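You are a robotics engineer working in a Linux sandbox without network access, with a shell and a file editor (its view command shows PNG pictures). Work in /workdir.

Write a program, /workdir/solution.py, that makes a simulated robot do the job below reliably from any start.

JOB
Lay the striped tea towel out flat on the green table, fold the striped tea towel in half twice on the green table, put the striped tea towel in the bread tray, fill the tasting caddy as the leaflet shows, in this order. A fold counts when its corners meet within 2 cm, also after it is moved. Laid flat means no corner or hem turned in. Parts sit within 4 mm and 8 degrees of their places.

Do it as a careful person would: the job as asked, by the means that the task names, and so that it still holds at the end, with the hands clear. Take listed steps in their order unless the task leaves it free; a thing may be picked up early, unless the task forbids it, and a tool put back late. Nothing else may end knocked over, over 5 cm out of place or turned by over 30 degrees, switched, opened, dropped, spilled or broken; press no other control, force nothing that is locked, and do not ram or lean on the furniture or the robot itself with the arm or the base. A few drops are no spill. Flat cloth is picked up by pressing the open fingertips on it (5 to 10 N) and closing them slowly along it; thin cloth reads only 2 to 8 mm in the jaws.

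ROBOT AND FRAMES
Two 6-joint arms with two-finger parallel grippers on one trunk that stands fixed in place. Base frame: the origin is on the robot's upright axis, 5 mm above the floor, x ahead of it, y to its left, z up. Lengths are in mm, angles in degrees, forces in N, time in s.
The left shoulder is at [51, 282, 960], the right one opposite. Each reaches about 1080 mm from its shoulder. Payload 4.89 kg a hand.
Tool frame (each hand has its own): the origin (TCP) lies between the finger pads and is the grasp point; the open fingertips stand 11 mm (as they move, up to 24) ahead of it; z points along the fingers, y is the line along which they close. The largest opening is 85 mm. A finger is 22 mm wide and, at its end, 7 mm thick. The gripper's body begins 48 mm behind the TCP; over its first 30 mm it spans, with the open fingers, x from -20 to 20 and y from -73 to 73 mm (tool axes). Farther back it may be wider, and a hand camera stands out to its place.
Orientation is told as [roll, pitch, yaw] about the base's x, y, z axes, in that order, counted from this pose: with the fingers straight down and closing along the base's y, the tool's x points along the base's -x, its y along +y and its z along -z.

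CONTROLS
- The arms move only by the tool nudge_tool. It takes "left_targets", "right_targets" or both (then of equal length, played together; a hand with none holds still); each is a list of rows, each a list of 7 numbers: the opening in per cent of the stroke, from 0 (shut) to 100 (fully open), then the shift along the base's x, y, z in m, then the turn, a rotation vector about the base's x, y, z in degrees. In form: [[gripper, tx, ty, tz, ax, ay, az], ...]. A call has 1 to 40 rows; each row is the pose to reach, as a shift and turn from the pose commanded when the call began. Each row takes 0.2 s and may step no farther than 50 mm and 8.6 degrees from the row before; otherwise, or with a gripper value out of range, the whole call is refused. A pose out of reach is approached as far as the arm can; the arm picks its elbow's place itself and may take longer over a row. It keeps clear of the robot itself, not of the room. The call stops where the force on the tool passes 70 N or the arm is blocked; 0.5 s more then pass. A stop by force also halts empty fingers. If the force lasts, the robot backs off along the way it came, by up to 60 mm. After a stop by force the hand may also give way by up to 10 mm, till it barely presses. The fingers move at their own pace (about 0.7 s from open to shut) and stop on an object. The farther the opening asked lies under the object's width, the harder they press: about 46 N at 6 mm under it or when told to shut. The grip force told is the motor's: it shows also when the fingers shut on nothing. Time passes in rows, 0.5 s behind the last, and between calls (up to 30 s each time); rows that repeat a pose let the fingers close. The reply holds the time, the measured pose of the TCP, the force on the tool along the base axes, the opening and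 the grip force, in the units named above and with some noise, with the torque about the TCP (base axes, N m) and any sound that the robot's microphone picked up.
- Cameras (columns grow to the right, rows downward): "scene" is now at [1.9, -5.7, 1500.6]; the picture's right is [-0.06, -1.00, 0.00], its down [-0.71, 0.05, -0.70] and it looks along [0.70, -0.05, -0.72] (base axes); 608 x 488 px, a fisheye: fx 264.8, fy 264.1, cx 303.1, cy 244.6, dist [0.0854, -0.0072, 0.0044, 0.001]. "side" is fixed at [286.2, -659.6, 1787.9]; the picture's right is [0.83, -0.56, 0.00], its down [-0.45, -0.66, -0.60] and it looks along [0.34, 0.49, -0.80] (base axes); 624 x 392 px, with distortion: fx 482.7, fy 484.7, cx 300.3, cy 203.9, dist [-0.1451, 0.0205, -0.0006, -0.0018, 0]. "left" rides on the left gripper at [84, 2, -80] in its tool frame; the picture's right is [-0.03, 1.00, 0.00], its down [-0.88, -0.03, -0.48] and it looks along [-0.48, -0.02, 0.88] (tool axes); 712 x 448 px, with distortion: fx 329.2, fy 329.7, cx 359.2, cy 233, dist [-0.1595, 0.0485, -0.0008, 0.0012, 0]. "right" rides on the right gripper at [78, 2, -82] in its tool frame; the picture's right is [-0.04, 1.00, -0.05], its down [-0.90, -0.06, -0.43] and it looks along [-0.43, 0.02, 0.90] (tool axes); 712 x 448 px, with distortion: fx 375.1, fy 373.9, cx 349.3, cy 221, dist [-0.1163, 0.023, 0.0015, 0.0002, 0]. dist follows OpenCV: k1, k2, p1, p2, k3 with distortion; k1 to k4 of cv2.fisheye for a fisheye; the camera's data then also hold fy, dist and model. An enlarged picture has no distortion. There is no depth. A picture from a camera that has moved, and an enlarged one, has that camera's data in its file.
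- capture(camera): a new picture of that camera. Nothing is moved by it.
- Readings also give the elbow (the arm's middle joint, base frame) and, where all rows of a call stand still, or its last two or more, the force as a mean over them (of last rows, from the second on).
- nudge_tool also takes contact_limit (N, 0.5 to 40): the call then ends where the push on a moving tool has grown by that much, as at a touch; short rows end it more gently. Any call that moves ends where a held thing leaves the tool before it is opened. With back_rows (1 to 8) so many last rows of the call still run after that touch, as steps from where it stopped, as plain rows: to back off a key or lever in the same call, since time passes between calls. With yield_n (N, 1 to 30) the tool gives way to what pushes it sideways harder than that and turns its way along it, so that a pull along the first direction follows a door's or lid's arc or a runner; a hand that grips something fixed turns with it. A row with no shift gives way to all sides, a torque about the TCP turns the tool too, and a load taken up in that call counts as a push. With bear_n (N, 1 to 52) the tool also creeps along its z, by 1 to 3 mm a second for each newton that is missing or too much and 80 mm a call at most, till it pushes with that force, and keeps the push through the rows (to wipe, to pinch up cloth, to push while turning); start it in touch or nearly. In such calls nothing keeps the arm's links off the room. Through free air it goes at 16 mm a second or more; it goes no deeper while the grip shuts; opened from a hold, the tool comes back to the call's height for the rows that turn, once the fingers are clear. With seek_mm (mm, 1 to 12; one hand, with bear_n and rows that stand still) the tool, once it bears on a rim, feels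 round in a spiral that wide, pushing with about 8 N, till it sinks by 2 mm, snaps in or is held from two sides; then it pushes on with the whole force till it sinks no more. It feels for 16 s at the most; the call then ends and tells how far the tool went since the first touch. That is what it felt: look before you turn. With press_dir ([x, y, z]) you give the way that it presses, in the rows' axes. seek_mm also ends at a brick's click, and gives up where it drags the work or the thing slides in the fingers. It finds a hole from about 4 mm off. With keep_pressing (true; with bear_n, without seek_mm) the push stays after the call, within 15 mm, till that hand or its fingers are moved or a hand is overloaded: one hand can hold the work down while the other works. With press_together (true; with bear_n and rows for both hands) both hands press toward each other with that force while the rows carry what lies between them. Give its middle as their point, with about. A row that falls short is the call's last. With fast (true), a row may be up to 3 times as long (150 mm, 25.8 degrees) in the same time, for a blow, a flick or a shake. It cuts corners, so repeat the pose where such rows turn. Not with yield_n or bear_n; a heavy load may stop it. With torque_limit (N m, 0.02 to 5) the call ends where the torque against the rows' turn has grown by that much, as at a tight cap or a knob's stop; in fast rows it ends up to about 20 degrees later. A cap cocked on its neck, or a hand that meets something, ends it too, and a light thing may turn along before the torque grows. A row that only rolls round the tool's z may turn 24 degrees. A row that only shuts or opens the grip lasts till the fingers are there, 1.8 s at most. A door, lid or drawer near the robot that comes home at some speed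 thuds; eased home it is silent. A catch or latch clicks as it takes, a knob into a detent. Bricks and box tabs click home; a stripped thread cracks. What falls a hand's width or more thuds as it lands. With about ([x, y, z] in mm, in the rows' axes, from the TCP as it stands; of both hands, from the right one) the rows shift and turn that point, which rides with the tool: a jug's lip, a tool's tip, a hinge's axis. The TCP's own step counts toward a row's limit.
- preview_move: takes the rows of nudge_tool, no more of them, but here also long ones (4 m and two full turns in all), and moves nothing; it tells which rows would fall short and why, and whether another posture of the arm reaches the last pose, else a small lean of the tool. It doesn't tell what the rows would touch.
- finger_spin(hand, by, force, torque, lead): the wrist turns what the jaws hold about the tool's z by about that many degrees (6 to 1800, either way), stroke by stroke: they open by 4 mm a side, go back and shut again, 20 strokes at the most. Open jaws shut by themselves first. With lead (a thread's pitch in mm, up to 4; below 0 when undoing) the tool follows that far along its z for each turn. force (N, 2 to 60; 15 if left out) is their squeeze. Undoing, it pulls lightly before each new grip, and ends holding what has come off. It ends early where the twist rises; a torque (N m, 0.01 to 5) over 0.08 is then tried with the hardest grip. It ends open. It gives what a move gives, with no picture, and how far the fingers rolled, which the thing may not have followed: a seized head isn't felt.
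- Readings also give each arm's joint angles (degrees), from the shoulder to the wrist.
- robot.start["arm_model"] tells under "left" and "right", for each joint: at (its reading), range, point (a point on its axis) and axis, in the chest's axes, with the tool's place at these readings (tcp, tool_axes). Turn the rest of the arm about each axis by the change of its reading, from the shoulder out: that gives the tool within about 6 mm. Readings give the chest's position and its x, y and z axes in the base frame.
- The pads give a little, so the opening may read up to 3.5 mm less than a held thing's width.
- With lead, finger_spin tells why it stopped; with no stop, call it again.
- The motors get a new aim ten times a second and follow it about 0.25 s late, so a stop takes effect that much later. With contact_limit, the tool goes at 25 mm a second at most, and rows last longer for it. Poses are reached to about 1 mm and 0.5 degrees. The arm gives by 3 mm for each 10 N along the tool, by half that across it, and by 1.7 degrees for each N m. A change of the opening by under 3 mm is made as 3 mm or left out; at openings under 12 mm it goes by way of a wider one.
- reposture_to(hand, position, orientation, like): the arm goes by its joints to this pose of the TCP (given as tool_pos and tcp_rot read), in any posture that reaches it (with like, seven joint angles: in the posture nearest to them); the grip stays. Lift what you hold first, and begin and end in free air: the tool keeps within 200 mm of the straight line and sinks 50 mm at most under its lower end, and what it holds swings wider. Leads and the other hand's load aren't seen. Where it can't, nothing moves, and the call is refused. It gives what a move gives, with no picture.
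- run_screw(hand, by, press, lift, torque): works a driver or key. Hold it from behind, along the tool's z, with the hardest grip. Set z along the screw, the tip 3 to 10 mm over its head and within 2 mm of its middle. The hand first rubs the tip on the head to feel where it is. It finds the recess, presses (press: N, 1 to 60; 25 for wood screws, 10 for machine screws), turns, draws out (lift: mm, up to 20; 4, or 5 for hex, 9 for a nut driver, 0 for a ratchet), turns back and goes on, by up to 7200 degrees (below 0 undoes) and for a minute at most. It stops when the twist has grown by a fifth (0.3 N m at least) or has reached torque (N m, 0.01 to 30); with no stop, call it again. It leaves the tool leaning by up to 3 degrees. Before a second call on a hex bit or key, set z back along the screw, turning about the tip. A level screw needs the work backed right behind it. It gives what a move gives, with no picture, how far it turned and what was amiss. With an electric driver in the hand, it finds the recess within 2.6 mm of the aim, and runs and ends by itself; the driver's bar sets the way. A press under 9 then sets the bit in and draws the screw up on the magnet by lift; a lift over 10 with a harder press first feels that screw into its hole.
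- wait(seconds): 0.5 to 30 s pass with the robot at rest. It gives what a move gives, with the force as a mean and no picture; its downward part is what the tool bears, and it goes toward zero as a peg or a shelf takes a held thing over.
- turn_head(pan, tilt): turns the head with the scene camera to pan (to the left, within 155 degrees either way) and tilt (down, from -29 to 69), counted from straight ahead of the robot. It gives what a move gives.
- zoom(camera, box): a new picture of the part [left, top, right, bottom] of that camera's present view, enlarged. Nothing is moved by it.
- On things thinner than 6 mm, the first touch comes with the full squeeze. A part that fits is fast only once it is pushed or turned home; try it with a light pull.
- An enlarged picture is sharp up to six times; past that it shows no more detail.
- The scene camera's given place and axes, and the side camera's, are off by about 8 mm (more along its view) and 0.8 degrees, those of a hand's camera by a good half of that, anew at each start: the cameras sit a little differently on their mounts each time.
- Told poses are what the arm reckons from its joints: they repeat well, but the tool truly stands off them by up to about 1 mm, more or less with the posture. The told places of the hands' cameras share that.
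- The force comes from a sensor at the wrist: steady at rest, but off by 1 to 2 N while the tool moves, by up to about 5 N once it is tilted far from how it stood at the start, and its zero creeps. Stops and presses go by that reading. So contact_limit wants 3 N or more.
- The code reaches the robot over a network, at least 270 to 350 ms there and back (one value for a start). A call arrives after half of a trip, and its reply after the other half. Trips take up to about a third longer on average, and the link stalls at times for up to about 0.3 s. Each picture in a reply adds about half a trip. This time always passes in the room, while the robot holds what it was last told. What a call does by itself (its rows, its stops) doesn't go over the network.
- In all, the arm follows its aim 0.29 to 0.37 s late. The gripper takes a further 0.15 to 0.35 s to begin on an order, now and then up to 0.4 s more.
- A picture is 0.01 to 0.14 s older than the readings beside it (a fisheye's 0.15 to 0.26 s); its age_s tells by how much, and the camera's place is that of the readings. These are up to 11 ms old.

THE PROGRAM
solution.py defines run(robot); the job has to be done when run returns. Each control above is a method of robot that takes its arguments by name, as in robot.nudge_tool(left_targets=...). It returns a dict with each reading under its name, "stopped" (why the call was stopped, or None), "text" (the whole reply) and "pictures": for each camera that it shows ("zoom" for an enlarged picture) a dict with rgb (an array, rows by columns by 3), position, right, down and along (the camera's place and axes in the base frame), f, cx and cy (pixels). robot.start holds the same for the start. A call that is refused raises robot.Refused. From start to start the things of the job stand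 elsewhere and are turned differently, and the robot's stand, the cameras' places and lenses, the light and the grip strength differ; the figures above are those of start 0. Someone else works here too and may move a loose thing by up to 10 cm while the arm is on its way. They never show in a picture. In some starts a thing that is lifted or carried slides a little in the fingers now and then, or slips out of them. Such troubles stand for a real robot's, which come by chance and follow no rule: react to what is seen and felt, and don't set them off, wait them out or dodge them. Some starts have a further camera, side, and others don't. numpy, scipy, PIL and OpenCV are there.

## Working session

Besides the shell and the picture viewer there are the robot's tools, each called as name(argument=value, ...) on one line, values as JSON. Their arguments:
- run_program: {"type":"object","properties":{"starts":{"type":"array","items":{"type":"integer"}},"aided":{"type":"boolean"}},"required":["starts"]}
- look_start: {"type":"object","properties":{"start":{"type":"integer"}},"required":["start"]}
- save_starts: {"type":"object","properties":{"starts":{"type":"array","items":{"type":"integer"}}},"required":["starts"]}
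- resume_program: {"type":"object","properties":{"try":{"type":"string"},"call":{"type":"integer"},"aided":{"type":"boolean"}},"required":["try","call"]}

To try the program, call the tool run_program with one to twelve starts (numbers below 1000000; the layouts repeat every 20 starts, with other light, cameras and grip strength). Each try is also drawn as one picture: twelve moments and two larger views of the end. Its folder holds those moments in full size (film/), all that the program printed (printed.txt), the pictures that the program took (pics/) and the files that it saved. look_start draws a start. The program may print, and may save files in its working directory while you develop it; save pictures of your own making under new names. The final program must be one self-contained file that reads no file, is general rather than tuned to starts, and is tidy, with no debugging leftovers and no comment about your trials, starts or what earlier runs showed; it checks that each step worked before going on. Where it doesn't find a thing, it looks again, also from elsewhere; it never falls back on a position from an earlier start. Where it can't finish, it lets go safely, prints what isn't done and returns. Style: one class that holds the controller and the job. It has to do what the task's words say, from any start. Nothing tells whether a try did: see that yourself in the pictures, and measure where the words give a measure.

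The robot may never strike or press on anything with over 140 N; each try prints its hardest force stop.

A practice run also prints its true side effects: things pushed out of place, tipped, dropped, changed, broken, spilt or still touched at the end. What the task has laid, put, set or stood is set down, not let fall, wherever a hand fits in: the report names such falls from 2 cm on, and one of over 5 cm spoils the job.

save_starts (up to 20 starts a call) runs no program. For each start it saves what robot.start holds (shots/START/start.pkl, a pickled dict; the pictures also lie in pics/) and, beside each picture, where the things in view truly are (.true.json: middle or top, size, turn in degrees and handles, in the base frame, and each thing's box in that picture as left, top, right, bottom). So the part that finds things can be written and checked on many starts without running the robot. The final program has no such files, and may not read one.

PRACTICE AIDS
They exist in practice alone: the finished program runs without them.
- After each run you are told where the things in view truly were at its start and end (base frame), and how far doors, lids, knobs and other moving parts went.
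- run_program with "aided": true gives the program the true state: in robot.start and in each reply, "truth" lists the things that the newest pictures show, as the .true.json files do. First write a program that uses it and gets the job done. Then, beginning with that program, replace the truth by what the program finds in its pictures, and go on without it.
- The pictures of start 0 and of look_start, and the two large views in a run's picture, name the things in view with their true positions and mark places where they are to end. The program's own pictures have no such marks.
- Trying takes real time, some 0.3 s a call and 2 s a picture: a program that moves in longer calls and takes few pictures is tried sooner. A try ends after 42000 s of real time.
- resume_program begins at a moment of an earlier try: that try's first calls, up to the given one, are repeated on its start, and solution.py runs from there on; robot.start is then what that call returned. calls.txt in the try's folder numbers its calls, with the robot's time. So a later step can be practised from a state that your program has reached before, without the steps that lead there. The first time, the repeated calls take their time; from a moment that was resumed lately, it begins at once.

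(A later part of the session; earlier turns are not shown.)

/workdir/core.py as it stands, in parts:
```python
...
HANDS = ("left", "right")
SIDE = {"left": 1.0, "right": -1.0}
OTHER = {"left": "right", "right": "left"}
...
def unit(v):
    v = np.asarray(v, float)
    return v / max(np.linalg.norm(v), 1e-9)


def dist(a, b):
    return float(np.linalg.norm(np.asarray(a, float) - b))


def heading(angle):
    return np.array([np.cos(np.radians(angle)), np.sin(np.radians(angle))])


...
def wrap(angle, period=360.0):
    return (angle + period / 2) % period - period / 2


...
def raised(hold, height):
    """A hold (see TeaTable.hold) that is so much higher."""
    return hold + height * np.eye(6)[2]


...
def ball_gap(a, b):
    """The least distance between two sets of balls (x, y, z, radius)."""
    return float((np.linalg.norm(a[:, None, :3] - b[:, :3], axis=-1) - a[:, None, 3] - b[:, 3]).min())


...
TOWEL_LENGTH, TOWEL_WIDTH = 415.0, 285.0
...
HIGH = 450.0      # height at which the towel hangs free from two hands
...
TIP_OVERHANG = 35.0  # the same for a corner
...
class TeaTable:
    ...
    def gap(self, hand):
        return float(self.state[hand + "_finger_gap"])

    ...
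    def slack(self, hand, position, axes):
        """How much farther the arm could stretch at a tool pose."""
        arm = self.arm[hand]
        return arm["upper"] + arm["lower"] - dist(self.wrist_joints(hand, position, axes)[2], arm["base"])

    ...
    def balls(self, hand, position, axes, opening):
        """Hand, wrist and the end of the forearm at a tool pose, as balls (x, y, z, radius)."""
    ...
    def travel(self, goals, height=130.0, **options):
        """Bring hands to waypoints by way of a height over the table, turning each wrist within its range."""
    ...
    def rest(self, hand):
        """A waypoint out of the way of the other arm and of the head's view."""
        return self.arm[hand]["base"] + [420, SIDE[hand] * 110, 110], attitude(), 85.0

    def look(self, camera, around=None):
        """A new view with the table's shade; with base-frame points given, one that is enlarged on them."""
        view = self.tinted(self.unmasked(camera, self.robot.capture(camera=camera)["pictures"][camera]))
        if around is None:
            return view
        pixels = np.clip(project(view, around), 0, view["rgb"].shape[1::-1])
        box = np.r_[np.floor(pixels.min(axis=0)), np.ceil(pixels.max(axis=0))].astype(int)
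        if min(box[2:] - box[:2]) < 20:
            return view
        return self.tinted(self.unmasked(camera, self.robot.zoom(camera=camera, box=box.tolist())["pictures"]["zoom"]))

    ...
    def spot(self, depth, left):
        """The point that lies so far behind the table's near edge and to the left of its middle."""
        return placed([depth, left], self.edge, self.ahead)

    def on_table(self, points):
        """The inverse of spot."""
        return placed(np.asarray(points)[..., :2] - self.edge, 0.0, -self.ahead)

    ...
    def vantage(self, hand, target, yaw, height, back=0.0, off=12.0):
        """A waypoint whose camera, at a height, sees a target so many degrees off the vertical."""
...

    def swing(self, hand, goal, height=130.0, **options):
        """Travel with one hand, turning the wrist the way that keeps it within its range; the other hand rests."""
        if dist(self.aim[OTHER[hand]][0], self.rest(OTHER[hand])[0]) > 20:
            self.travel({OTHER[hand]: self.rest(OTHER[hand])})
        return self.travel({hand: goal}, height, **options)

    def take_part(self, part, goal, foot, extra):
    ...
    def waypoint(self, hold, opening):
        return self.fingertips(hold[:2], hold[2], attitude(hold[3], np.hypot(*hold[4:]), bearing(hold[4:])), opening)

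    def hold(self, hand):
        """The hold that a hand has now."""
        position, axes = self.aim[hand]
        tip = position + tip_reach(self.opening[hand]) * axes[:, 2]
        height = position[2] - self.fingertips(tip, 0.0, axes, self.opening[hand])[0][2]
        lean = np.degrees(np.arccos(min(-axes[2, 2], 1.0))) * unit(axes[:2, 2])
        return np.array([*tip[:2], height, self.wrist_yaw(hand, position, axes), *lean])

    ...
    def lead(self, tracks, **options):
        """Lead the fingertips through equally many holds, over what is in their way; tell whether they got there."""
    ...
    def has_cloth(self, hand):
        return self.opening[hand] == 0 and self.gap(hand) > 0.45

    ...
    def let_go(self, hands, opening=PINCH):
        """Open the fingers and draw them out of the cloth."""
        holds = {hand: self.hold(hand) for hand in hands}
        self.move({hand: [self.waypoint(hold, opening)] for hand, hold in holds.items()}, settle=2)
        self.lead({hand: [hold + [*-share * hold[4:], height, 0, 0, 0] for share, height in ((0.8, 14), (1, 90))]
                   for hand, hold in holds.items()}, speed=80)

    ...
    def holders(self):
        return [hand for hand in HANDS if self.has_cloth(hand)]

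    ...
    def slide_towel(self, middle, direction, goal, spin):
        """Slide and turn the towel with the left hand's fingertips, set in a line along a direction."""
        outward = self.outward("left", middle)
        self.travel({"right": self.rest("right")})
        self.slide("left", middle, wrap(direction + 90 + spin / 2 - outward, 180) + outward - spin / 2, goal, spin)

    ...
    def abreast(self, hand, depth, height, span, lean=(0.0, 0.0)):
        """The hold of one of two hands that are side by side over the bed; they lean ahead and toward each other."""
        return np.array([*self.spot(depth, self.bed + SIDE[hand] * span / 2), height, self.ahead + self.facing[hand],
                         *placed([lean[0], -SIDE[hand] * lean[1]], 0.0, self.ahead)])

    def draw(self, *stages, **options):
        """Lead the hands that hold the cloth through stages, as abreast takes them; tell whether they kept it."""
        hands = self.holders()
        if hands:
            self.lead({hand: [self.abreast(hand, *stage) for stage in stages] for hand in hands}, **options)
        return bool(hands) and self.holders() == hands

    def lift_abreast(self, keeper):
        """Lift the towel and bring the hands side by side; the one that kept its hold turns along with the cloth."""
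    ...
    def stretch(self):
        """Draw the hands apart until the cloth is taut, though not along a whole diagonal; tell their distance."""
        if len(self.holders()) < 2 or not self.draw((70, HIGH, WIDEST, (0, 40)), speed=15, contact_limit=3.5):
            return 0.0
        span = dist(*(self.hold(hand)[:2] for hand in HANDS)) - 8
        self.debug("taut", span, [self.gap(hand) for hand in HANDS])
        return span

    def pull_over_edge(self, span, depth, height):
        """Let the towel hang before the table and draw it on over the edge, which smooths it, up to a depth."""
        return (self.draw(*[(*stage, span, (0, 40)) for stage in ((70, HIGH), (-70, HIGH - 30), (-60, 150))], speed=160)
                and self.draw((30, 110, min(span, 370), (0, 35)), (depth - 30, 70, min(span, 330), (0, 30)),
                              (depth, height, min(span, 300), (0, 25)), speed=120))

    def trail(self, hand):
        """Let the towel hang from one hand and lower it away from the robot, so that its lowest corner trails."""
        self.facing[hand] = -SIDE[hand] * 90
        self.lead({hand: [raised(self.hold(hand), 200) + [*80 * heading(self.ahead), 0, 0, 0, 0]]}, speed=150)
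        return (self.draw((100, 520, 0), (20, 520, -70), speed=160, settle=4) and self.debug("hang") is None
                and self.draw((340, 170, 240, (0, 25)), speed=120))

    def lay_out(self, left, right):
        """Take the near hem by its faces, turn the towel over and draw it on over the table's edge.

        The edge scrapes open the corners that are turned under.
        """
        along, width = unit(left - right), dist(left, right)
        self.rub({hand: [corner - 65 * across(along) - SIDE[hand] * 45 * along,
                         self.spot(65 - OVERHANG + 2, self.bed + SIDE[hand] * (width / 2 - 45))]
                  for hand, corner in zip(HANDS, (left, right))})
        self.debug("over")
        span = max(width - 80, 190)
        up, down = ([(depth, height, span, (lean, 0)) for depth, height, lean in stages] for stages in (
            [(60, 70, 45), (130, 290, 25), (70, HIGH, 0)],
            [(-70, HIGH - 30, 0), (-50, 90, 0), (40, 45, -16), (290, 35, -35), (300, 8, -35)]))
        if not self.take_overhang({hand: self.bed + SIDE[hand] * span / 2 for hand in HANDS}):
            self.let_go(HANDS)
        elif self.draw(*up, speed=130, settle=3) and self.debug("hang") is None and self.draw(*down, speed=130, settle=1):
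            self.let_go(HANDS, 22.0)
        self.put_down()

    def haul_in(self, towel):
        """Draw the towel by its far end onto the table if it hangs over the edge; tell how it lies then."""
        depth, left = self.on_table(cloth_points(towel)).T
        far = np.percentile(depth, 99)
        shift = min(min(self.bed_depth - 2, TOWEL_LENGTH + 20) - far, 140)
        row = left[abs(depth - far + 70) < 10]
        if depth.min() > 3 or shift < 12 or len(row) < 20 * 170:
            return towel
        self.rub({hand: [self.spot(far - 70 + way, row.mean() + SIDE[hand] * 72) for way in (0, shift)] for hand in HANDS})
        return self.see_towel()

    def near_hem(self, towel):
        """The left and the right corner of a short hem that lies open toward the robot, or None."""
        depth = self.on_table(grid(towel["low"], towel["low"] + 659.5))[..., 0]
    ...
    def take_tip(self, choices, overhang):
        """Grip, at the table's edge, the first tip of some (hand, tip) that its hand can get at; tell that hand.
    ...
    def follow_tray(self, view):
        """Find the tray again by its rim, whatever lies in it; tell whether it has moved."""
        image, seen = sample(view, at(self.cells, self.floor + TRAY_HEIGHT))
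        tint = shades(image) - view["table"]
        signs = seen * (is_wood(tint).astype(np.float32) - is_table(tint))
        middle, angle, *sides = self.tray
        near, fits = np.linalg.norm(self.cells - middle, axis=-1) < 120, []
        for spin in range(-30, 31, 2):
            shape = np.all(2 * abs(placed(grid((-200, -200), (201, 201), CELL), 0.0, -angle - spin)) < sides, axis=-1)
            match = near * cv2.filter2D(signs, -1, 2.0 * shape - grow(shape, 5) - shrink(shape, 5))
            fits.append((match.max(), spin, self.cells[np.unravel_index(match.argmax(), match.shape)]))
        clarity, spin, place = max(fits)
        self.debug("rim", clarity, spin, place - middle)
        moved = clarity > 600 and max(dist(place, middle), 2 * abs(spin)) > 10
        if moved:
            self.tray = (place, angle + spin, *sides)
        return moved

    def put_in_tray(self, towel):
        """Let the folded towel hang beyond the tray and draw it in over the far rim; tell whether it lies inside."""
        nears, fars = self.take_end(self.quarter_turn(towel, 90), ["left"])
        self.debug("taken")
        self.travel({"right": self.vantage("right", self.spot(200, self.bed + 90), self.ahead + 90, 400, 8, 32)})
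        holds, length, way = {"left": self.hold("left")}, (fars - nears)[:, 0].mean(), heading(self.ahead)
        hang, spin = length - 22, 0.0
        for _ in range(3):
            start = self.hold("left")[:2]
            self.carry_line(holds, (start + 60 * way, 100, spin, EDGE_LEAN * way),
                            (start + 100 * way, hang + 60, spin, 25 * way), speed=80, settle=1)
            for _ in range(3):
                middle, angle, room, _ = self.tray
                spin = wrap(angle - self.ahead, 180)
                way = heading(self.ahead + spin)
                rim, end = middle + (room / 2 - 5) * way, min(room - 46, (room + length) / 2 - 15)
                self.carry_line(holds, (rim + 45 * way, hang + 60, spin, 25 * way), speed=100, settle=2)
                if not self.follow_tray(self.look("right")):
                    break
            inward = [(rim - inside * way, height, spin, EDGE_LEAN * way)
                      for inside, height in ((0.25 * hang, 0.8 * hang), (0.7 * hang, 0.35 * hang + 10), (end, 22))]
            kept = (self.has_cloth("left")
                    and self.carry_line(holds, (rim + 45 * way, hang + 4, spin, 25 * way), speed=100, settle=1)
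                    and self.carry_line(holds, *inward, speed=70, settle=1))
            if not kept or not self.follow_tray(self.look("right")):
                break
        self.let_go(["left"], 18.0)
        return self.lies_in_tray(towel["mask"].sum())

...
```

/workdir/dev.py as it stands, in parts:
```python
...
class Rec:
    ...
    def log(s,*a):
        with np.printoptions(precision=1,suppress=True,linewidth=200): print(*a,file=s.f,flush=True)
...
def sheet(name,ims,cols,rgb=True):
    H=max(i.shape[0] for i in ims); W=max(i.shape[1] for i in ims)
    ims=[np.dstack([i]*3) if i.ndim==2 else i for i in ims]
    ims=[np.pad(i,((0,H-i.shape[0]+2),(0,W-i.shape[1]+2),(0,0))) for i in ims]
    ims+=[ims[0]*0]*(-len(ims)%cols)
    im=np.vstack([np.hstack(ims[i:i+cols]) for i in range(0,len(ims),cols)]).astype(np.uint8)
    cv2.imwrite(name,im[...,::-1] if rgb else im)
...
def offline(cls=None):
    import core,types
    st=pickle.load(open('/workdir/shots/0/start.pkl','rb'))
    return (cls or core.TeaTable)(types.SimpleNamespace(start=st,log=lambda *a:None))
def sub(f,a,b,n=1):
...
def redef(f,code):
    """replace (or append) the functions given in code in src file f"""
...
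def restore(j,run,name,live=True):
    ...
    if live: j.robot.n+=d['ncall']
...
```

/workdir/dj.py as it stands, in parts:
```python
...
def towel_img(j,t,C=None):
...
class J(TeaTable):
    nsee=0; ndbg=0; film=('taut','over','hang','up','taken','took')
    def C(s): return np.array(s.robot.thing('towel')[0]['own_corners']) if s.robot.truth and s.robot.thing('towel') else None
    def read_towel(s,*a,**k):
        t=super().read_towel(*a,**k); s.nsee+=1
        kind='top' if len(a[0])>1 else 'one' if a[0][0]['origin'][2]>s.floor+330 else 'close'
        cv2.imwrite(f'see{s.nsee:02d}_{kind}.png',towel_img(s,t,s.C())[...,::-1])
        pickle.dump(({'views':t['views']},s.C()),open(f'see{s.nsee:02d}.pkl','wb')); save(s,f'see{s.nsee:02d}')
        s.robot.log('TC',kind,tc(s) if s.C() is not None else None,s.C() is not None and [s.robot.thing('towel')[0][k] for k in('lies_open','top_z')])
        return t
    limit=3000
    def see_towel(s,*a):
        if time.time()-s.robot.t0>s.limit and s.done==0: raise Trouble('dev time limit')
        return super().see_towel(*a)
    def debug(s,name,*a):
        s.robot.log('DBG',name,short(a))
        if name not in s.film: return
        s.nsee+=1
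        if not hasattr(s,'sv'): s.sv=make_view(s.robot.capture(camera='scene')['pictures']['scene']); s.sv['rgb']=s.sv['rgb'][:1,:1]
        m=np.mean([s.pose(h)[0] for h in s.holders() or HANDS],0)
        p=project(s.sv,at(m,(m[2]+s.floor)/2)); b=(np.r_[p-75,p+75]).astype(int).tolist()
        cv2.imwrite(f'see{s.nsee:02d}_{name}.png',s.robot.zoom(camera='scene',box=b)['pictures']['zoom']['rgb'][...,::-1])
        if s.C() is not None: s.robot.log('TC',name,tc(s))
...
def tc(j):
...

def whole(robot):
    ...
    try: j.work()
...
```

View /workdir/v/a.png

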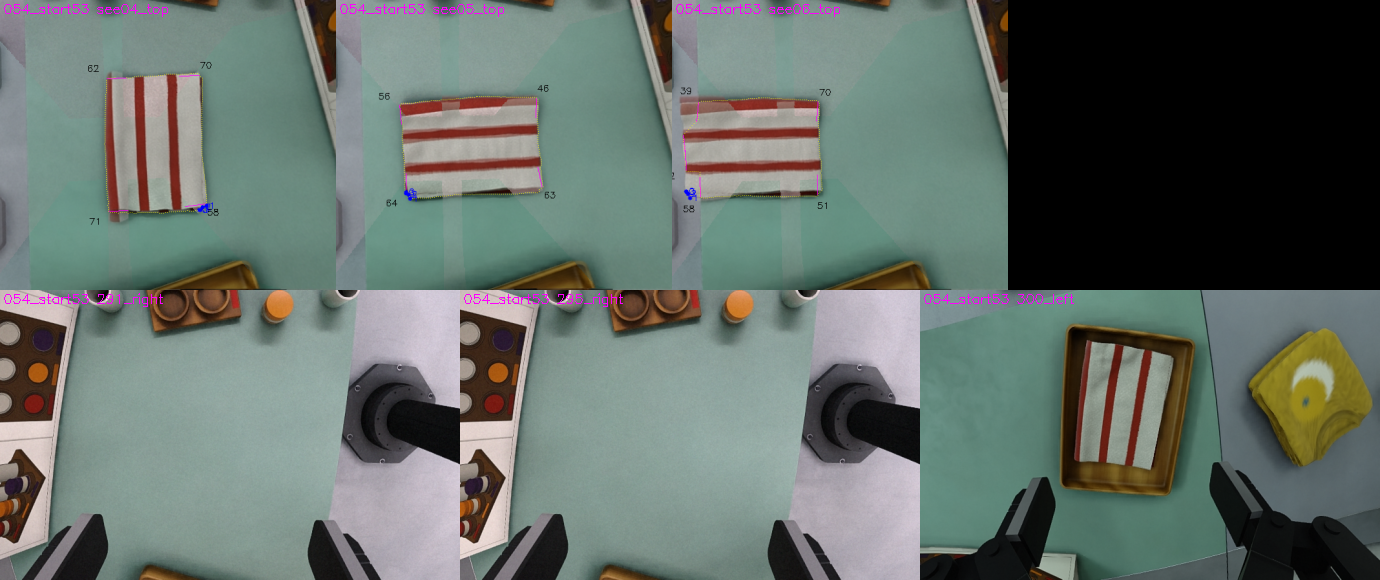

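```bash
cd /workdir && cat > e.py <<'E'
from dev import *
sub('s_fold','''        self.travel({"right": self.vantage("right", self.spot(200, self.bed + 90), self.ahead + 90, 400, 8, 32)})
''','')
sub('s_fold','''speed=100, settle=2)
                if not self.follow_tray(''','''speed=100, settle=2)
                self.travel({"right": self.vantage("right", middle, self.ahead + 90, 400, -15, 46)}, settle=1)
                if not self.follow_tray(''')
sub('s_fold','clarity > 600','clarity > 1200')
redef('r_towel','''
    def trail(self, hand):
        """Let the towel hang from one hand and lower it away from the robot, so that its lowest corner trails."""
        hold, self.facing[hand] = self.hold(hand), -SIDE[hand] * 90
        self.retire(OTHER[hand])
        self.lead({hand: [np.r_[self.spot(77, self.on_table(hold)[1]), raised(hold, 200)[2:]]]}, speed=150)
        return (self.draw((100, 520, 0), (20, 520, -70), speed=160, settle=4) and self.debug("hang") is None
                and self.draw((340, 170, 240, (0, 25)), speed=120))

    def fetch_corner(self, hand, beside):
        """Let the free hand try for the clearest corner, by choice the one beside the held one.

        Tell whether there is a need for that: there is none where a whole hem lies open.
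        """
        held = self.hold(OTHER[hand])[:2]

        def merit(tip):
            if not beside:
                return tip["likeness"] - self.on_table(tip["point"])[0] / 250
            return (tip["likeness"] + 0.2 * unit(held - tip["point"]) @ heading(tip["short"])
                    - min(abs(dist(held, tip["point"]) - 245), 90) / 600)

        for overhang in (TIP_OVERHANG, TIP_OVERHANG + 8, TIP_OVERHANG + 20):
            over = self.vantage(hand, self.spot(110, self.bed + SIDE[hand] * 30), self.ahead, 390, 0, 10)
            self.travel({hand: (*over[:2], 24.0)}, settle=2)
            towel = self.read_towel([self.look(hand)])
            if self.near_hem(towel):
                return False
            tips = [tip for tip in sorted(towel["tips"], key=merit, reverse=True)
                    if (held - tip["point"]) @ heading(self.ahead) > 100 and abs(wrap(tip["inward"] - self.ahead)) < 75]
            if not tips or not self.holders() or self.take_tip([(hand, tip) for tip in tips], overhang):
                break
        return True

    def put_down(self):
        """Lower whatever cloth is held onto the bed and let it go."""
        holds = {hand: self.hold(hand) for hand in self.holders()}
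        if any(hold[2] > 100 or self.on_table(hold)[0] < 0 for hold in holds.values()):
            for hand in set(HANDS) - set(holds):
                self.retire(hand)
            span = min(dist(*(self.hold(hand)[:2] for hand in HANDS)), 200) * (len(holds) - 1)
            self.draw((80, HIGH, span), (300, 20, span), speed=150)
        elif any(hold[2] > 25 for hold in holds.values()):
            self.lead({hand: [raised(hold, 15 - hold[2])] for hand, hold in holds.items()}, speed=100)
        if holds:
            self.let_go(holds)

    def unfurl(self, towel, overhang):
        """Work from any tip to the corners of a short hem, and lay the towel down with the other one in front.

        Hung from one hand, the towel's lowest point is a corner. Spread between two hands, further
        corners hang free. The hand with the fewer layers in it keeps its hold.
        """
        tips = sorted(towel["tips"], key=lambda tip: abs(wrap(tip["inward"] - self.ahead)) / 150 - tip["likeness"])
        keeper = self.take_tip([(HANDS[int(self.on_table(tip["point"])[1] < self.bed)], tip) for tip in tips], overhang)
        drawn_on = False
        for _ in range(7):
            if not (keeper and self.has_cloth(keeper) and (drawn_on or self.trail(keeper))
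                    and self.fetch_corner(OTHER[keeper], drawn_on) and (drawn_on or len(self.holders()) == 2)):
                break
            drawn_on = len(self.holders()) == 2
            if drawn_on:
                self.lift_abreast(keeper)
                span = self.stretch()
                wide = span > TOWEL_WIDTH + 15
                depth, height = (300, 60) if wide else (min(self.bed_depth - 35, TOWEL_LENGTH - 10), 15)
                if not span or not self.pull_over_edge(span, depth, height):
                    break
                if self.gap(OTHER[keeper]) < self.gap(keeper) + 0.6:
                    keeper = OTHER[keeper]
                if wide:
                    self.lead({OTHER[keeper]: [self.abreast(OTHER[keeper], 320, 20, 160, (0, 25))]}, speed=100)
                self.let_go([OTHER[keeper]])
        self.put_down()
''')
redef('p_parts','''
    def swing(self, hand, goal, height=130.0, **options):
        """Travel with one hand while the other one rests."""
        self.retire(OTHER[hand])
        return self.travel({hand: goal}, height, **options)
''')
sub('m_motion','''    def look(self, camera''','''    def retire(self, hand):
        if dist(self.aim[hand][0], self.rest(hand)[0]) > 20:
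            self.travel({hand: self.rest(hand)})

    def look(self, camera''')
sub('q_cloth','self.travel({"right": self.rest("right")})','self.retire("right")')
sub('r_towel','self.travel({OTHER[hand]: self.rest(OTHER[hand])})','self.retire(OTHER[hand])')
E
python3 e.py; python3 lint.py | grep -v "unused local"
cat > t27.py <<'E'
from dj import *
seen=set()
for d in sorted(glob.glob('runs/05[01]*')+glob.glob('runs/04[2-9]*'),reverse=True):
    fs=sorted(glob.glob(d+'/state_see*.pkl'))
    n=int(d.split('start')[-1].split('_')[0])
    if not fs or n in seen: continue
    seen.add(n)
    j=offline(); j.__dict__.update(pickle.load(open(fs[-1],'rb')))
    m,a,room,w=j.tray; spin=wrap(a-j.ahead,180); way=heading(j.ahead+spin); rim=m+(room/2-5)*way
    R=j.balls('right',*j.vantage('right',m,j.ahead+90,400,-15,46))
    g=[];sl=[]
    for p,z,l in((rim+45*way,245,25),(rim-45*way,150,48),(rim-220*way,22,48),(rim-270*way,110,48),(rim-120*way,245,25)):
        wp=j.waypoint(np.r_[p,z,j.ahead-90+spin,l*way],0.)
        g.append(round(ball_gap(R,j.balls('left',*wp)))); sl.append(round(j.slack('left',*wp[:2])))
    print(n,j.on_table(m).round(),round(spin),round(room),round(w),g,sl[0])
E
python3 t27.py
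cat > solution.py <<'E'
import sys; sys.path.insert(0,"/workdir")
from dj import *
def run(robot): whole(robot)
E
sed -i "s/film=('taut','over','hang','up','taken','took')/film=('taut',)/" dj.py
cat > folds.py <<'E'
import sys,glob,numpy as np,itertools
for d in sorted(sum((glob.glob('runs/'+a+'*') for a in sys.argv[1:]),[])):
    out=[];tc=None;pin=before=''
    for l in open(d+'/log.txt'):
        if ' TRUE ' in l: C=np.array(eval(l.split('TRUE')[1].split('open')[0])); o=l.split('open')[1].split()[0]
        if l.startswith('TC top'): tc=np.array(eval(l[7:].split(']]')[0]+']]'))
        if l.startswith('DBG pinched'): pin=l[12:].strip(); before=o
        if l.startswith(('DBG folded','DBG tray','END')):
            D=lambda a,b:round(np.linalg.norm(C[a]-C[b]))
            s=f"{l.split()[1]} {before+' '+pin if 'fold' in l else ''} open {o} 03:{D(0,3)} 12:{D(1,2)} 01:{D(0,1)} 23:{D(2,3)} 02:{D(0,2)} 13:{D(1,3)} {l[11:].split(']')[0] if 'fold' in l else ''}"
            if 'fold' in l and D(0,1)<100:
                top=[1,2] if near in(1,2) else [0,3]; s+=f" top-bottom {(2*tc[top].mean(0)-2*tc.mean(0)).round().tolist()}"
            out.append(s)
        if l.startswith('DBG down'): near=tc[:,0].argmin()
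    print(d[5:]); print('  '+'\n  '.join(out))
E
rm -rf src_055; cp -r src src_055
```

```text
unused globals {'run'}
missing set() unused {'work', '__init__'}
long [1484]
54 [292. 256.] -47 280 207 [263, 353, 518, 520, 363] 75
53 [218. 276.] -18 281 206 [213, 261, 381, 371, 254] 61
52 [229. 318.] -8 263 215 [285, 314, 412, 401, 304] 98
49 [258. 269.] -13 258 202 [276, 317, 427, 419, 308] 44
46 [163. 277.] -1 248 194 [227, 252, 342, 328, 240] 139
45 [245. 236.] -27 244 188 [200, 268, 408, 401, 268] 40
51 [298. 319.] 3 245 212 [365, 367, 421, 400, 367] 69
50 [293. 264.] -6 245 198 [294, 318, 412, 400, 306] 6
48 [306. 287.] 3 269 214 [359, 356, 404, 383, 354] 46
43 [211. 283.] -13 255 189 [212, 253, 371, 361, 248] 91
47 [236. 238.] 9 281 194 [247, 238, 314, 288, 234] -13
44 [206. 250.] -3 252 217 [228, 253, 349, 335, 243] 68
42 [206. 246.] -12 255 200 [222, 260, 369, 360, 252] 94
41 [343. 293.] -22 263 213 [341, 384, 493, 487, 384] -14
40 [186. 298.] -34 268 202 [183, 263, 412, 407, 266] 117
```

```bash
cd /workdir && cat > t28.py <<'E'
from dj import *
ims=[]
for run,name in (('051_start52','see06'),('051_start52','see14'),('051_start49','see12'),('051_start54','see18'),('051_start45','see17'),('051_start46','see19')):
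    fs=[f for f in sorted(glob.glob(f'runs/{run}/see*.pkl')) if f>=f'runs/{run}/{name}']
    name=os.path.basename(fs[0])[:-4]
    j=restore(offline(),run,name,False); t,C=pickle.load(open(fs[0],'rb')); t=j.read_towel(t['views'])
    ims+=[towel_img(j,t,C)[::2,::2],((t['mask']*.4+t['red']*.6)*255)[110:550:2,50:560:2]]
sheet('v/a.png',ims,4)
E
python3 t28.py
```

```text
(no output)
```

View /workdir/v/a.png

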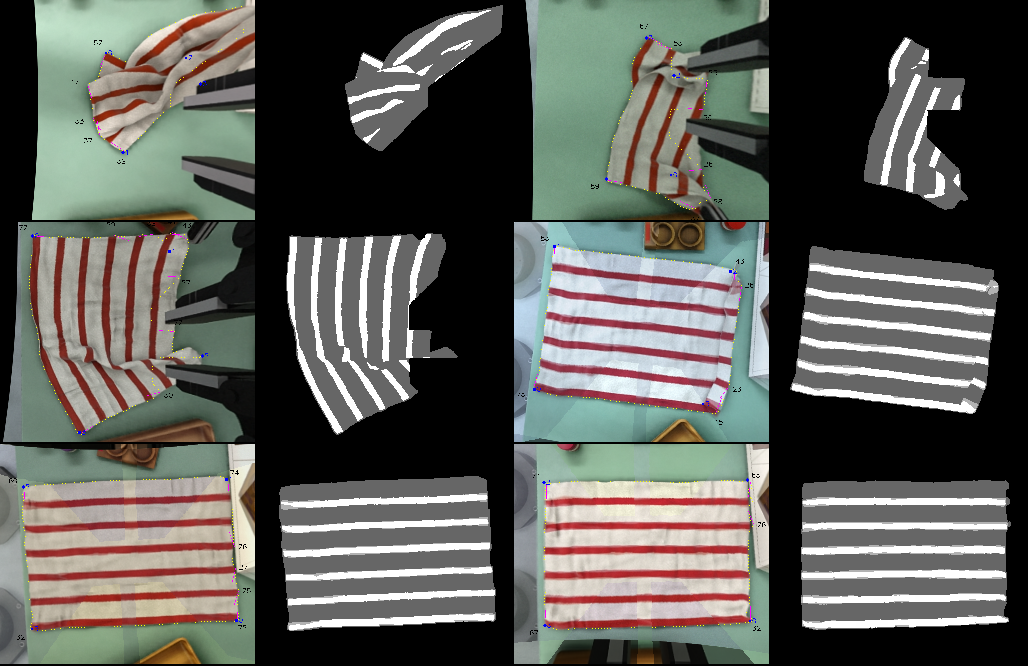

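run_program(starts=[55,56,57,58,59,60], aided=true)

```text
start 55: the program ran to its end; ended at 1181 s after 466 calls; force stops 0; side effects: none; picture: runs/055_start55/film.png
truly, at the start (base frame, mm): striped tea towel middle [772.0, -7.0, 764.0], its own corners [[893.0, -10.0, 746.0], [808.0, 34.0, 746.0], [624.0, -47.0, 746.0], [756.0, 28.0, 794.0]], 20% lying open; green table top [872.0, -2.0, 745.0], turned -95.0 degrees; bread tray top [780.0, 226.0, 750.0], turned -98.0 degrees; strawberry jam jar middle [909.0, -389.0, 765.0], turned 171.0 degrees; spoon pot middle [613.0, -152.0, 767.0], turned 173.0 degrees; marmalade jar middle [774.0, -129.0, 765.0], turned -171.0 degrees; spoon pot middle [914.0, -280.0, 767.0], turned 154.0 degrees; blueberry jam jar middle [597.0, -292.0, 765.0], turned 172.0 degrees; spoon pot middle [682.0, -280.0, 767.0], turned 176.0 degrees; plain mini bagel middle [588.0, -493.0, 755.0], turned -148.0 degrees; bread tray middle [780.0, 226.0, 760.0], turned -98.0 degrees; cocoa mini bagel middle [689.0, -495.0, 755.0], turned -101.0 degrees; green tea mini bagel middle [588.0, -594.0, 755.0], turned 83.0 degrees; tasting caddy middle [787.0, -326.0, 755.0], turned -108.0 degrees; plain mini bagel middle [727.0, -571.0, 755.0], turned -137.0 degrees; collar middle [586.0, -675.0, 753.0], turned -142.0 degrees
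truly, at the end (base frame, mm): striped tea towel middle [765.0, 246.0, 754.0], its own corners [[681.0, 328.0, 758.0], [677.0, 328.0, 754.0], [677.0, 325.0, 751.0], [679.0, 323.0, 759.0]], 26% lying open; green table top [872.0, -2.0, 745.0], turned -95.0 degrees; bread tray top [782.0, 242.0, 750.0], turned -98.0 degrees; strawberry jam jar middle [781.0, -268.0, 776.0], turned 171.0 degrees; spoon pot middle [798.0, -385.0, 779.0], turned 79.0 degrees; marmalade jar middle [764.0, -319.0, 776.0], turned 155.0 degrees; spoon pot middle [830.0, -285.0, 779.0], turned 155.0 degrees; blueberry jam jar middle [748.0, -369.0, 776.0], turned -167.0 degrees; spoon pot middle [813.0, -336.0, 779.0], turned -150.0 degrees; plain mini bagel middle [588.0, -493.0, 755.0], turned -148.0 degrees; green tea mini bagel middle [588.0, -594.0, 755.0], turned 83.0 degrees; collar middle [586.0, -675.0, 753.0], turned -142.0 degrees; cocoa mini bagel middle [689.0, -495.0, 755.0], turned -101.0 degrees; plain mini bagel middle [727.0, -571.0, 755.0], turned -137.0 degrees; dowel middle [839.0, -640.0, 824.0], turned 148.0 degrees; collar middle [562.0, -835.0, 753.0], turned 169.0 degrees

start 56: the program ran to its end; ended at 2379 s after 884 calls; force stops 0; side effects: none; picture: runs/055_start56/film.png
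truly, at the start (base frame, mm): striped tea towel middle [726.0, 75.0, 753.0], its own corners [[863.0, 91.0, 733.0], [743.0, 96.0, 732.0], [710.0, 29.0, 732.0], [719.0, 109.0, 771.0]], 20% lying open; green table top [864.0, 100.0, 731.0], turned -86.0 degrees; bread tray top [801.0, 327.0, 736.0], turned -76.0 degrees; strawberry jam jar middle [662.0, -113.0, 752.0], turned -144.0 degrees; spoon pot middle [860.0, -21.0, 755.0], turned -166.0 degrees; marmalade jar middle [724.0, -146.0, 752.0], turned -175.0 degrees; spoon pot middle [974.0, -150.0, 755.0], turned -180.0 degrees; blueberry jam jar middle [737.0, -216.0, 752.0], turned 176.0 degrees; spoon pot middle [950.0, -233.0, 755.0], turned -175.0 degrees; plain mini bagel middle [643.0, -391.0, 743.0], turned -151.0 degrees; cocoa mini bagel middle [791.0, -419.0, 743.0], turned -81.0 degrees; bread tray middle [801.0, 327.0, 747.0], turned -76.0 degrees; green tea mini bagel middle [680.0, -524.0, 743.0], turned 54.0 degrees; tasting caddy middle [833.0, -238.0, 742.0], turned -96.0 degrees; plain mini bagel middle [777.0, -551.0, 743.0], turned -140.0 degrees; dowel middle [943.0, -515.0, 811.0], turned 145.0 degrees
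truly, at the end (base frame, mm): striped tea towel middle [794.0, 338.0, 743.0], its own corners [[680.0, 382.0, 745.0], [688.0, 386.0, 739.0], [686.0, 384.0, 737.0], [682.0, 385.0, 747.0]], 25% lying open; green table top [864.0, 100.0, 731.0], turned -86.0 degrees; bread tray top [798.0, 343.0, 736.0], turned -76.0 degrees; strawberry jam jar middle [663.0, -126.0, 752.0], turned -144.0 degrees; spoon pot middle [862.0, -241.0, 766.0], turned -150.0 degrees; marmalade jar middle [724.0, -146.0, 752.0], turned -175.0 degrees; spoon pot middle [857.0, -295.0, 766.0], turned 106.0 degrees; blueberry jam jar middle [737.0, -216.0, 752.0], turned 176.0 degrees; spoon pot middle [868.0, -187.0, 766.0], turned -171.0 degrees; green tea mini bagel middle [680.0, -524.0, 743.0], turned 54.0 degrees; plain mini bagel middle [643.0, -391.0, 743.0], turned -151.0 degrees; folded yellow t-shirt middle [723.0, 690.0, 780.0]; folded yellow t-shirt middle [728.0, 687.0, 760.0]; collar middle [718.0, -663.0, 739.0], turned -167.0 degrees; collar middle [671.0, -741.0, 739.0], turned -157.0 degrees; plain mini bagel middle [777.0, -551.0, 743.0], turned -140.0 degrees
Stopped, since not all the parts sit in the caddy. Not done: fill the tasting caddy.

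start 57: the program ran to its end; ended at 1113 s after 435 calls; force stops 0; side effects: none; picture: runs/055_start57/film.png
truly, at the start (base frame, mm): striped tea towel middle [819.0, -79.0, 761.0], its own corners [[928.0, -133.0, 742.0], [878.0, -109.0, 742.0], [660.0, -79.0, 742.0], [805.0, -26.0, 756.0]], 22% lying open; green table top [882.0, -52.0, 741.0], turned -96.0 degrees; bread tray top [832.0, 249.0, 746.0], turned -67.0 degrees; strawberry jam jar middle [900.0, -428.0, 764.0], turned 166.0 degrees; spoon pot middle [626.0, -406.0, 767.0], turned -170.0 degrees; marmalade jar middle [653.0, -235.0, 764.0], turned 158.0 degrees; spoon pot middle [910.0, -354.0, 767.0], turned -163.0 degrees; blueberry jam jar middle [631.0, -322.0, 764.0], turned 178.0 degrees; spoon pot middle [888.0, -222.0, 767.0], turned -178.0 degrees; plain mini bagel middle [615.0, -516.0, 753.0], turned -126.0 degrees; cocoa mini bagel middle [723.0, -559.0, 753.0], turned -83.0 degrees; green tea mini bagel middle [587.0, -643.0, 753.0], turned 8.0 degrees; tasting caddy middle [793.0, -367.0, 753.0], turned -94.0 degrees; dowel middle [788.0, -630.0, 821.0], turned 126.0 degrees; plain mini bagel middle [685.0, -642.0, 753.0], turned 152.0 degrees; dowel middle [828.0, -605.0, 821.0], turned 126.0 degrees
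truly, at the end (base frame, mm): striped tea towel middle [821.0, 227.0, 750.0], its own corners [[697.0, 248.0, 755.0], [705.0, 240.0, 763.0], [728.0, 266.0, 756.0], [704.0, 231.0, 750.0]], 26% lying open; green table top [882.0, -52.0, 741.0], turned -96.0 degrees; bread tray top [831.0, 249.0, 746.0], turned -67.0 degrees; strawberry jam jar middle [770.0, -305.0, 777.0], turned 175.0 degrees; spoon pot middle [821.0, -430.0, 780.0], turned 139.0 degrees; marmalade jar middle [766.0, -365.0, 777.0], turned -172.0 degrees; spoon pot middle [830.0, -310.0, 780.0], turned -180.0 degrees; blueberry jam jar middle [762.0, -426.0, 777.0], turned 127.0 degrees; spoon pot middle [826.0, -370.0, 780.0], turned 123.0 degrees; plain mini bagel middle [615.0, -516.0, 753.0], turned -126.0 degrees; green tea mini bagel middle [587.0, -643.0, 753.0], turned 8.0 degrees; collar middle [571.0, -736.0, 749.0], turned 151.0 degrees; plain mini bagel middle [685.0, -642.0, 753.0], turned 152.0 degrees; cocoa mini bagel middle [723.0, -559.0, 753.0], turned -83.0 degrees; dowel middle [788.0, -630.0, 821.0], turned 126.0 degrees; dowel middle [828.0, -605.0, 821.0], turned 126.0 degrees

start 58: the program ran to its end; ended at 909 s after 313 calls; force stops 0; side effects: none; picture: runs/055_start58/film.png
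truly, at the start (base frame, mm): striped tea towel middle [777.0, 68.0, 767.0], its own corners [[897.0, 78.0, 748.0], [808.0, 113.0, 748.0], [634.0, 13.0, 748.0], [756.0, 102.0, 796.0]], 20% lying open; green table top [875.0, 84.0, 747.0], turned -89.0 degrees; bread tray top [832.0, 305.0, 752.0], turned -40.0 degrees; strawberry jam jar middle [769.0, -78.0, 770.0], turned -179.0 degrees; spoon pot middle [978.0, -132.0, 773.0], turned -140.0 degrees; marmalade jar middle [649.0, -251.0, 770.0], turned 150.0 degrees; spoon pot middle [934.0, -218.0, 773.0], turned -142.0 degrees; blueberry jam jar middle [634.0, -329.0, 770.0], turned -149.0 degrees; spoon pot middle [1053.0, -334.0, 773.0], turned -164.0 degrees; plain mini bagel middle [635.0, -407.0, 758.0], turned -106.0 degrees; cocoa mini bagel middle [745.0, -471.0, 758.0], turned -27.0 degrees; green tea mini bagel middle [656.0, -543.0, 758.0], turned 2.0 degrees; tasting caddy middle [829.0, -254.0, 759.0], turned -59.0 degrees; dowel middle [923.0, -453.0, 822.0], turned 174.0 degrees; dowel middle [915.0, -498.0, 822.0], turned 174.0 degrees; plain mini bagel middle [810.0, -547.0, 758.0], turned -126.0 degrees
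truly, at the end (base frame, mm): striped tea towel middle [846.0, 2.0, 751.0], its own corners [[1002.0, 188.0, 749.0], [1039.0, -86.0, 776.0], [690.0, -168.0, 754.0], [619.0, 91.0, 750.0]], 88% lying open; green table top [875.0, 84.0, 747.0], turned -89.0 degrees; bread tray top [829.0, 338.0, 752.0], turned -38.0 degrees; strawberry jam jar middle [700.0, -307.0, 770.0], turned 165.0 degrees; spoon pot middle [753.0, -335.0, 773.0], turned -151.0 degrees; marmalade jar middle [649.0, -251.0, 770.0], turned 150.0 degrees; spoon pot middle [934.0, -218.0, 773.0], turned -142.0 degrees; blueberry jam jar middle [634.0, -329.0, 770.0], turned -149.0 degrees; spoon pot middle [1053.0, -334.0, 773.0], turned -164.0 degrees; green tea mini bagel middle [656.0, -543.0, 758.0], turned 2.0 degrees; plain mini bagel middle [635.0, -407.0, 758.0], turned -106.0 degrees; collar middle [689.0, -616.0, 755.0], turned 142.0 degrees; cocoa mini bagel middle [745.0, -471.0, 758.0], turned -27.0 degrees; folded yellow t-shirt middle [800.0, 659.0, 796.0]; collar middle [668.0, -776.0, 755.0], turned -119.0 degrees
Stopped, since dev time limit. Not done: lay the towel flat; fold it twice; put it in the bread tray; fill the tasting caddy.

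start 59: the program ran to its end; ended at 1413 s after 477 calls; force stops 0; side effects: none; picture: runs/055_start59/film.png
truly, at the start (base frame, mm): striped tea towel middle [780.0, 21.0, 757.0], its own corners [[863.0, 33.0, 755.0], [838.0, 64.0, 759.0], [640.0, -31.0, 735.0], [763.0, 55.0, 753.0]], 18% lying open; green table top [881.0, 33.0, 734.0], turned -90.0 degrees; bread tray top [883.0, 256.0, 740.0], turned -110.0 degrees; strawberry jam jar middle [925.0, -302.0, 755.0], turned 150.0 degrees; spoon pot middle [652.0, -252.0, 757.0], turned -173.0 degrees; marmalade jar middle [919.0, -116.0, 755.0], turned -145.0 degrees; spoon pot middle [677.0, -338.0, 757.0], turned -153.0 degrees; blueberry jam jar middle [960.0, -224.0, 755.0], turned 166.0 degrees; spoon pot middle [769.0, -141.0, 757.0], turned 175.0 degrees; tasting caddy middle [823.0, -301.0, 745.0], turned -108.0 degrees; plain mini bagel middle [693.0, -472.0, 746.0], turned -113.0 degrees; cocoa mini bagel middle [772.0, -503.0, 746.0], turned -28.0 degrees; dowel middle [906.0, -494.0, 809.0], turned -170.0 degrees; green tea mini bagel middle [649.0, -575.0, 746.0], turned 54.0 degrees; dowel middle [914.0, -541.0, 809.0], turned -170.0 degrees; plain mini bagel middle [804.0, -587.0, 746.0], turned 141.0 degrees
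truly, at the end (base frame, mm): striped tea towel middle [827.0, 6.0, 737.0], its own corners [[956.0, -166.0, 765.0], [989.0, 59.0, 747.0], [670.0, 175.0, 739.0], [609.0, -96.0, 737.0]], 83% lying open; green table top [881.0, 33.0, 734.0], turned -90.0 degrees; bread tray top [888.0, 289.0, 740.0], turned -112.0 degrees; strawberry jam jar middle [922.0, -300.0, 755.0], turned 152.0 degrees; spoon pot middle [716.0, -280.0, 757.0], turned -177.0 degrees; marmalade jar middle [986.0, -113.0, 755.0], turned -159.0 degrees; spoon pot middle [677.0, -338.0, 757.0], turned -153.0 degrees; blueberry jam jar middle [616.0, -358.0, 755.0], turned 150.0 degrees; spoon pot middle [916.0, -380.0, 757.0], turned 116.0 degrees; green tea mini bagel middle [649.0, -575.0, 746.0], turned 54.0 degrees; plain mini bagel middle [693.0, -472.0, 746.0], turned -113.0 degrees; collar middle [677.0, -692.0, 742.0], turned 156.0 degrees; cocoa mini bagel middle [772.0, -503.0, 746.0], turned -28.0 degrees; collar middle [639.0, -790.0, 742.0], turned 158.0 degrees
Stopped, since dev time limit. Not done: lay the towel flat; fold it twice; put it in the bread tray; fill the tasting caddy.

start 60: the program ran to its end; ended at 1633 s after 648 calls; force stops 0; side effects: none; picture: runs/055_start60/film.png
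truly, at the start (base frame, mm): striped tea towel middle [772.0, 56.0, 761.0], its own corners [[882.0, 36.0, 736.0], [822.0, 92.0, 739.0], [730.0, -36.0, 736.0], [674.0, 41.0, 758.0]], 15% lying open; green table top [872.0, 38.0, 735.0], turned -92.0 degrees; bread tray top [768.0, 340.0, 740.0], turned -126.0 degrees; strawberry jam jar middle [692.0, -264.0, 757.0], turned -157.0 degrees; spoon pot middle [850.0, -169.0, 759.0], turned 168.0 degrees; marmalade jar middle [652.0, -214.0, 757.0], turned -177.0 degrees; spoon pot middle [916.0, -261.0, 759.0], turned -167.0 degrees; blueberry jam jar middle [685.0, -122.0, 757.0], turned -146.0 degrees; spoon pot middle [934.0, -337.0, 759.0], turned -165.0 degrees; bread tray middle [768.0, 340.0, 750.0], turned -126.0 degrees; plain mini bagel middle [602.0, -485.0, 747.0], turned -170.0 degrees; tasting caddy middle [807.0, -296.0, 746.0], turned -93.0 degrees; cocoa mini bagel middle [725.0, -485.0, 747.0], turned -84.0 degrees; green tea mini bagel middle [638.0, -569.0, 747.0], turned 57.0 degrees; dowel middle [897.0, -521.0, 809.0], turned 175.0 degrees; plain mini bagel middle [761.0, -569.0, 747.0], turned -140.0 degrees
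truly, at the end (base frame, mm): striped tea towel middle [751.0, 336.0, 744.0], its own corners [[708.0, 453.0, 743.0], [720.0, 447.0, 751.0], [711.0, 446.0, 750.0], [708.0, 451.0, 741.0]], 26% lying open; green table top [872.0, 38.0, 735.0], turned -92.0 degrees; bread tray top [768.0, 340.0, 740.0], turned -126.0 degrees; strawberry jam jar middle [692.0, -264.0, 757.0], turned -157.0 degrees; spoon pot middle [834.0, -353.0, 771.0], turned 105.0 degrees; marmalade jar middle [652.0, -214.0, 757.0], turned -177.0 degrees; spoon pot middle [838.0, -241.0, 771.0], turned -165.0 degrees; blueberry jam jar middle [668.0, -325.0, 757.0], turned -163.0 degrees; spoon pot middle [836.0, -298.0, 771.0], turned -111.0 degrees; plain mini bagel middle [602.0, -485.0, 747.0], turned -170.0 degrees; green tea mini bagel middle [638.0, -569.0, 747.0], turned 57.0 degrees; collar middle [632.0, -658.0, 742.0], turned -168.0 degrees; cocoa mini bagel middle [725.0, -485.0, 747.0], turned -84.0 degrees; plain mini bagel middle [761.0, -569.0, 747.0], turned -140.0 degrees; collar middle [589.0, -790.0, 742.0], turned 173.0 degrees
Stopped, since not all the parts sit in the caddy. Not done: fill the tasting caddy.
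```

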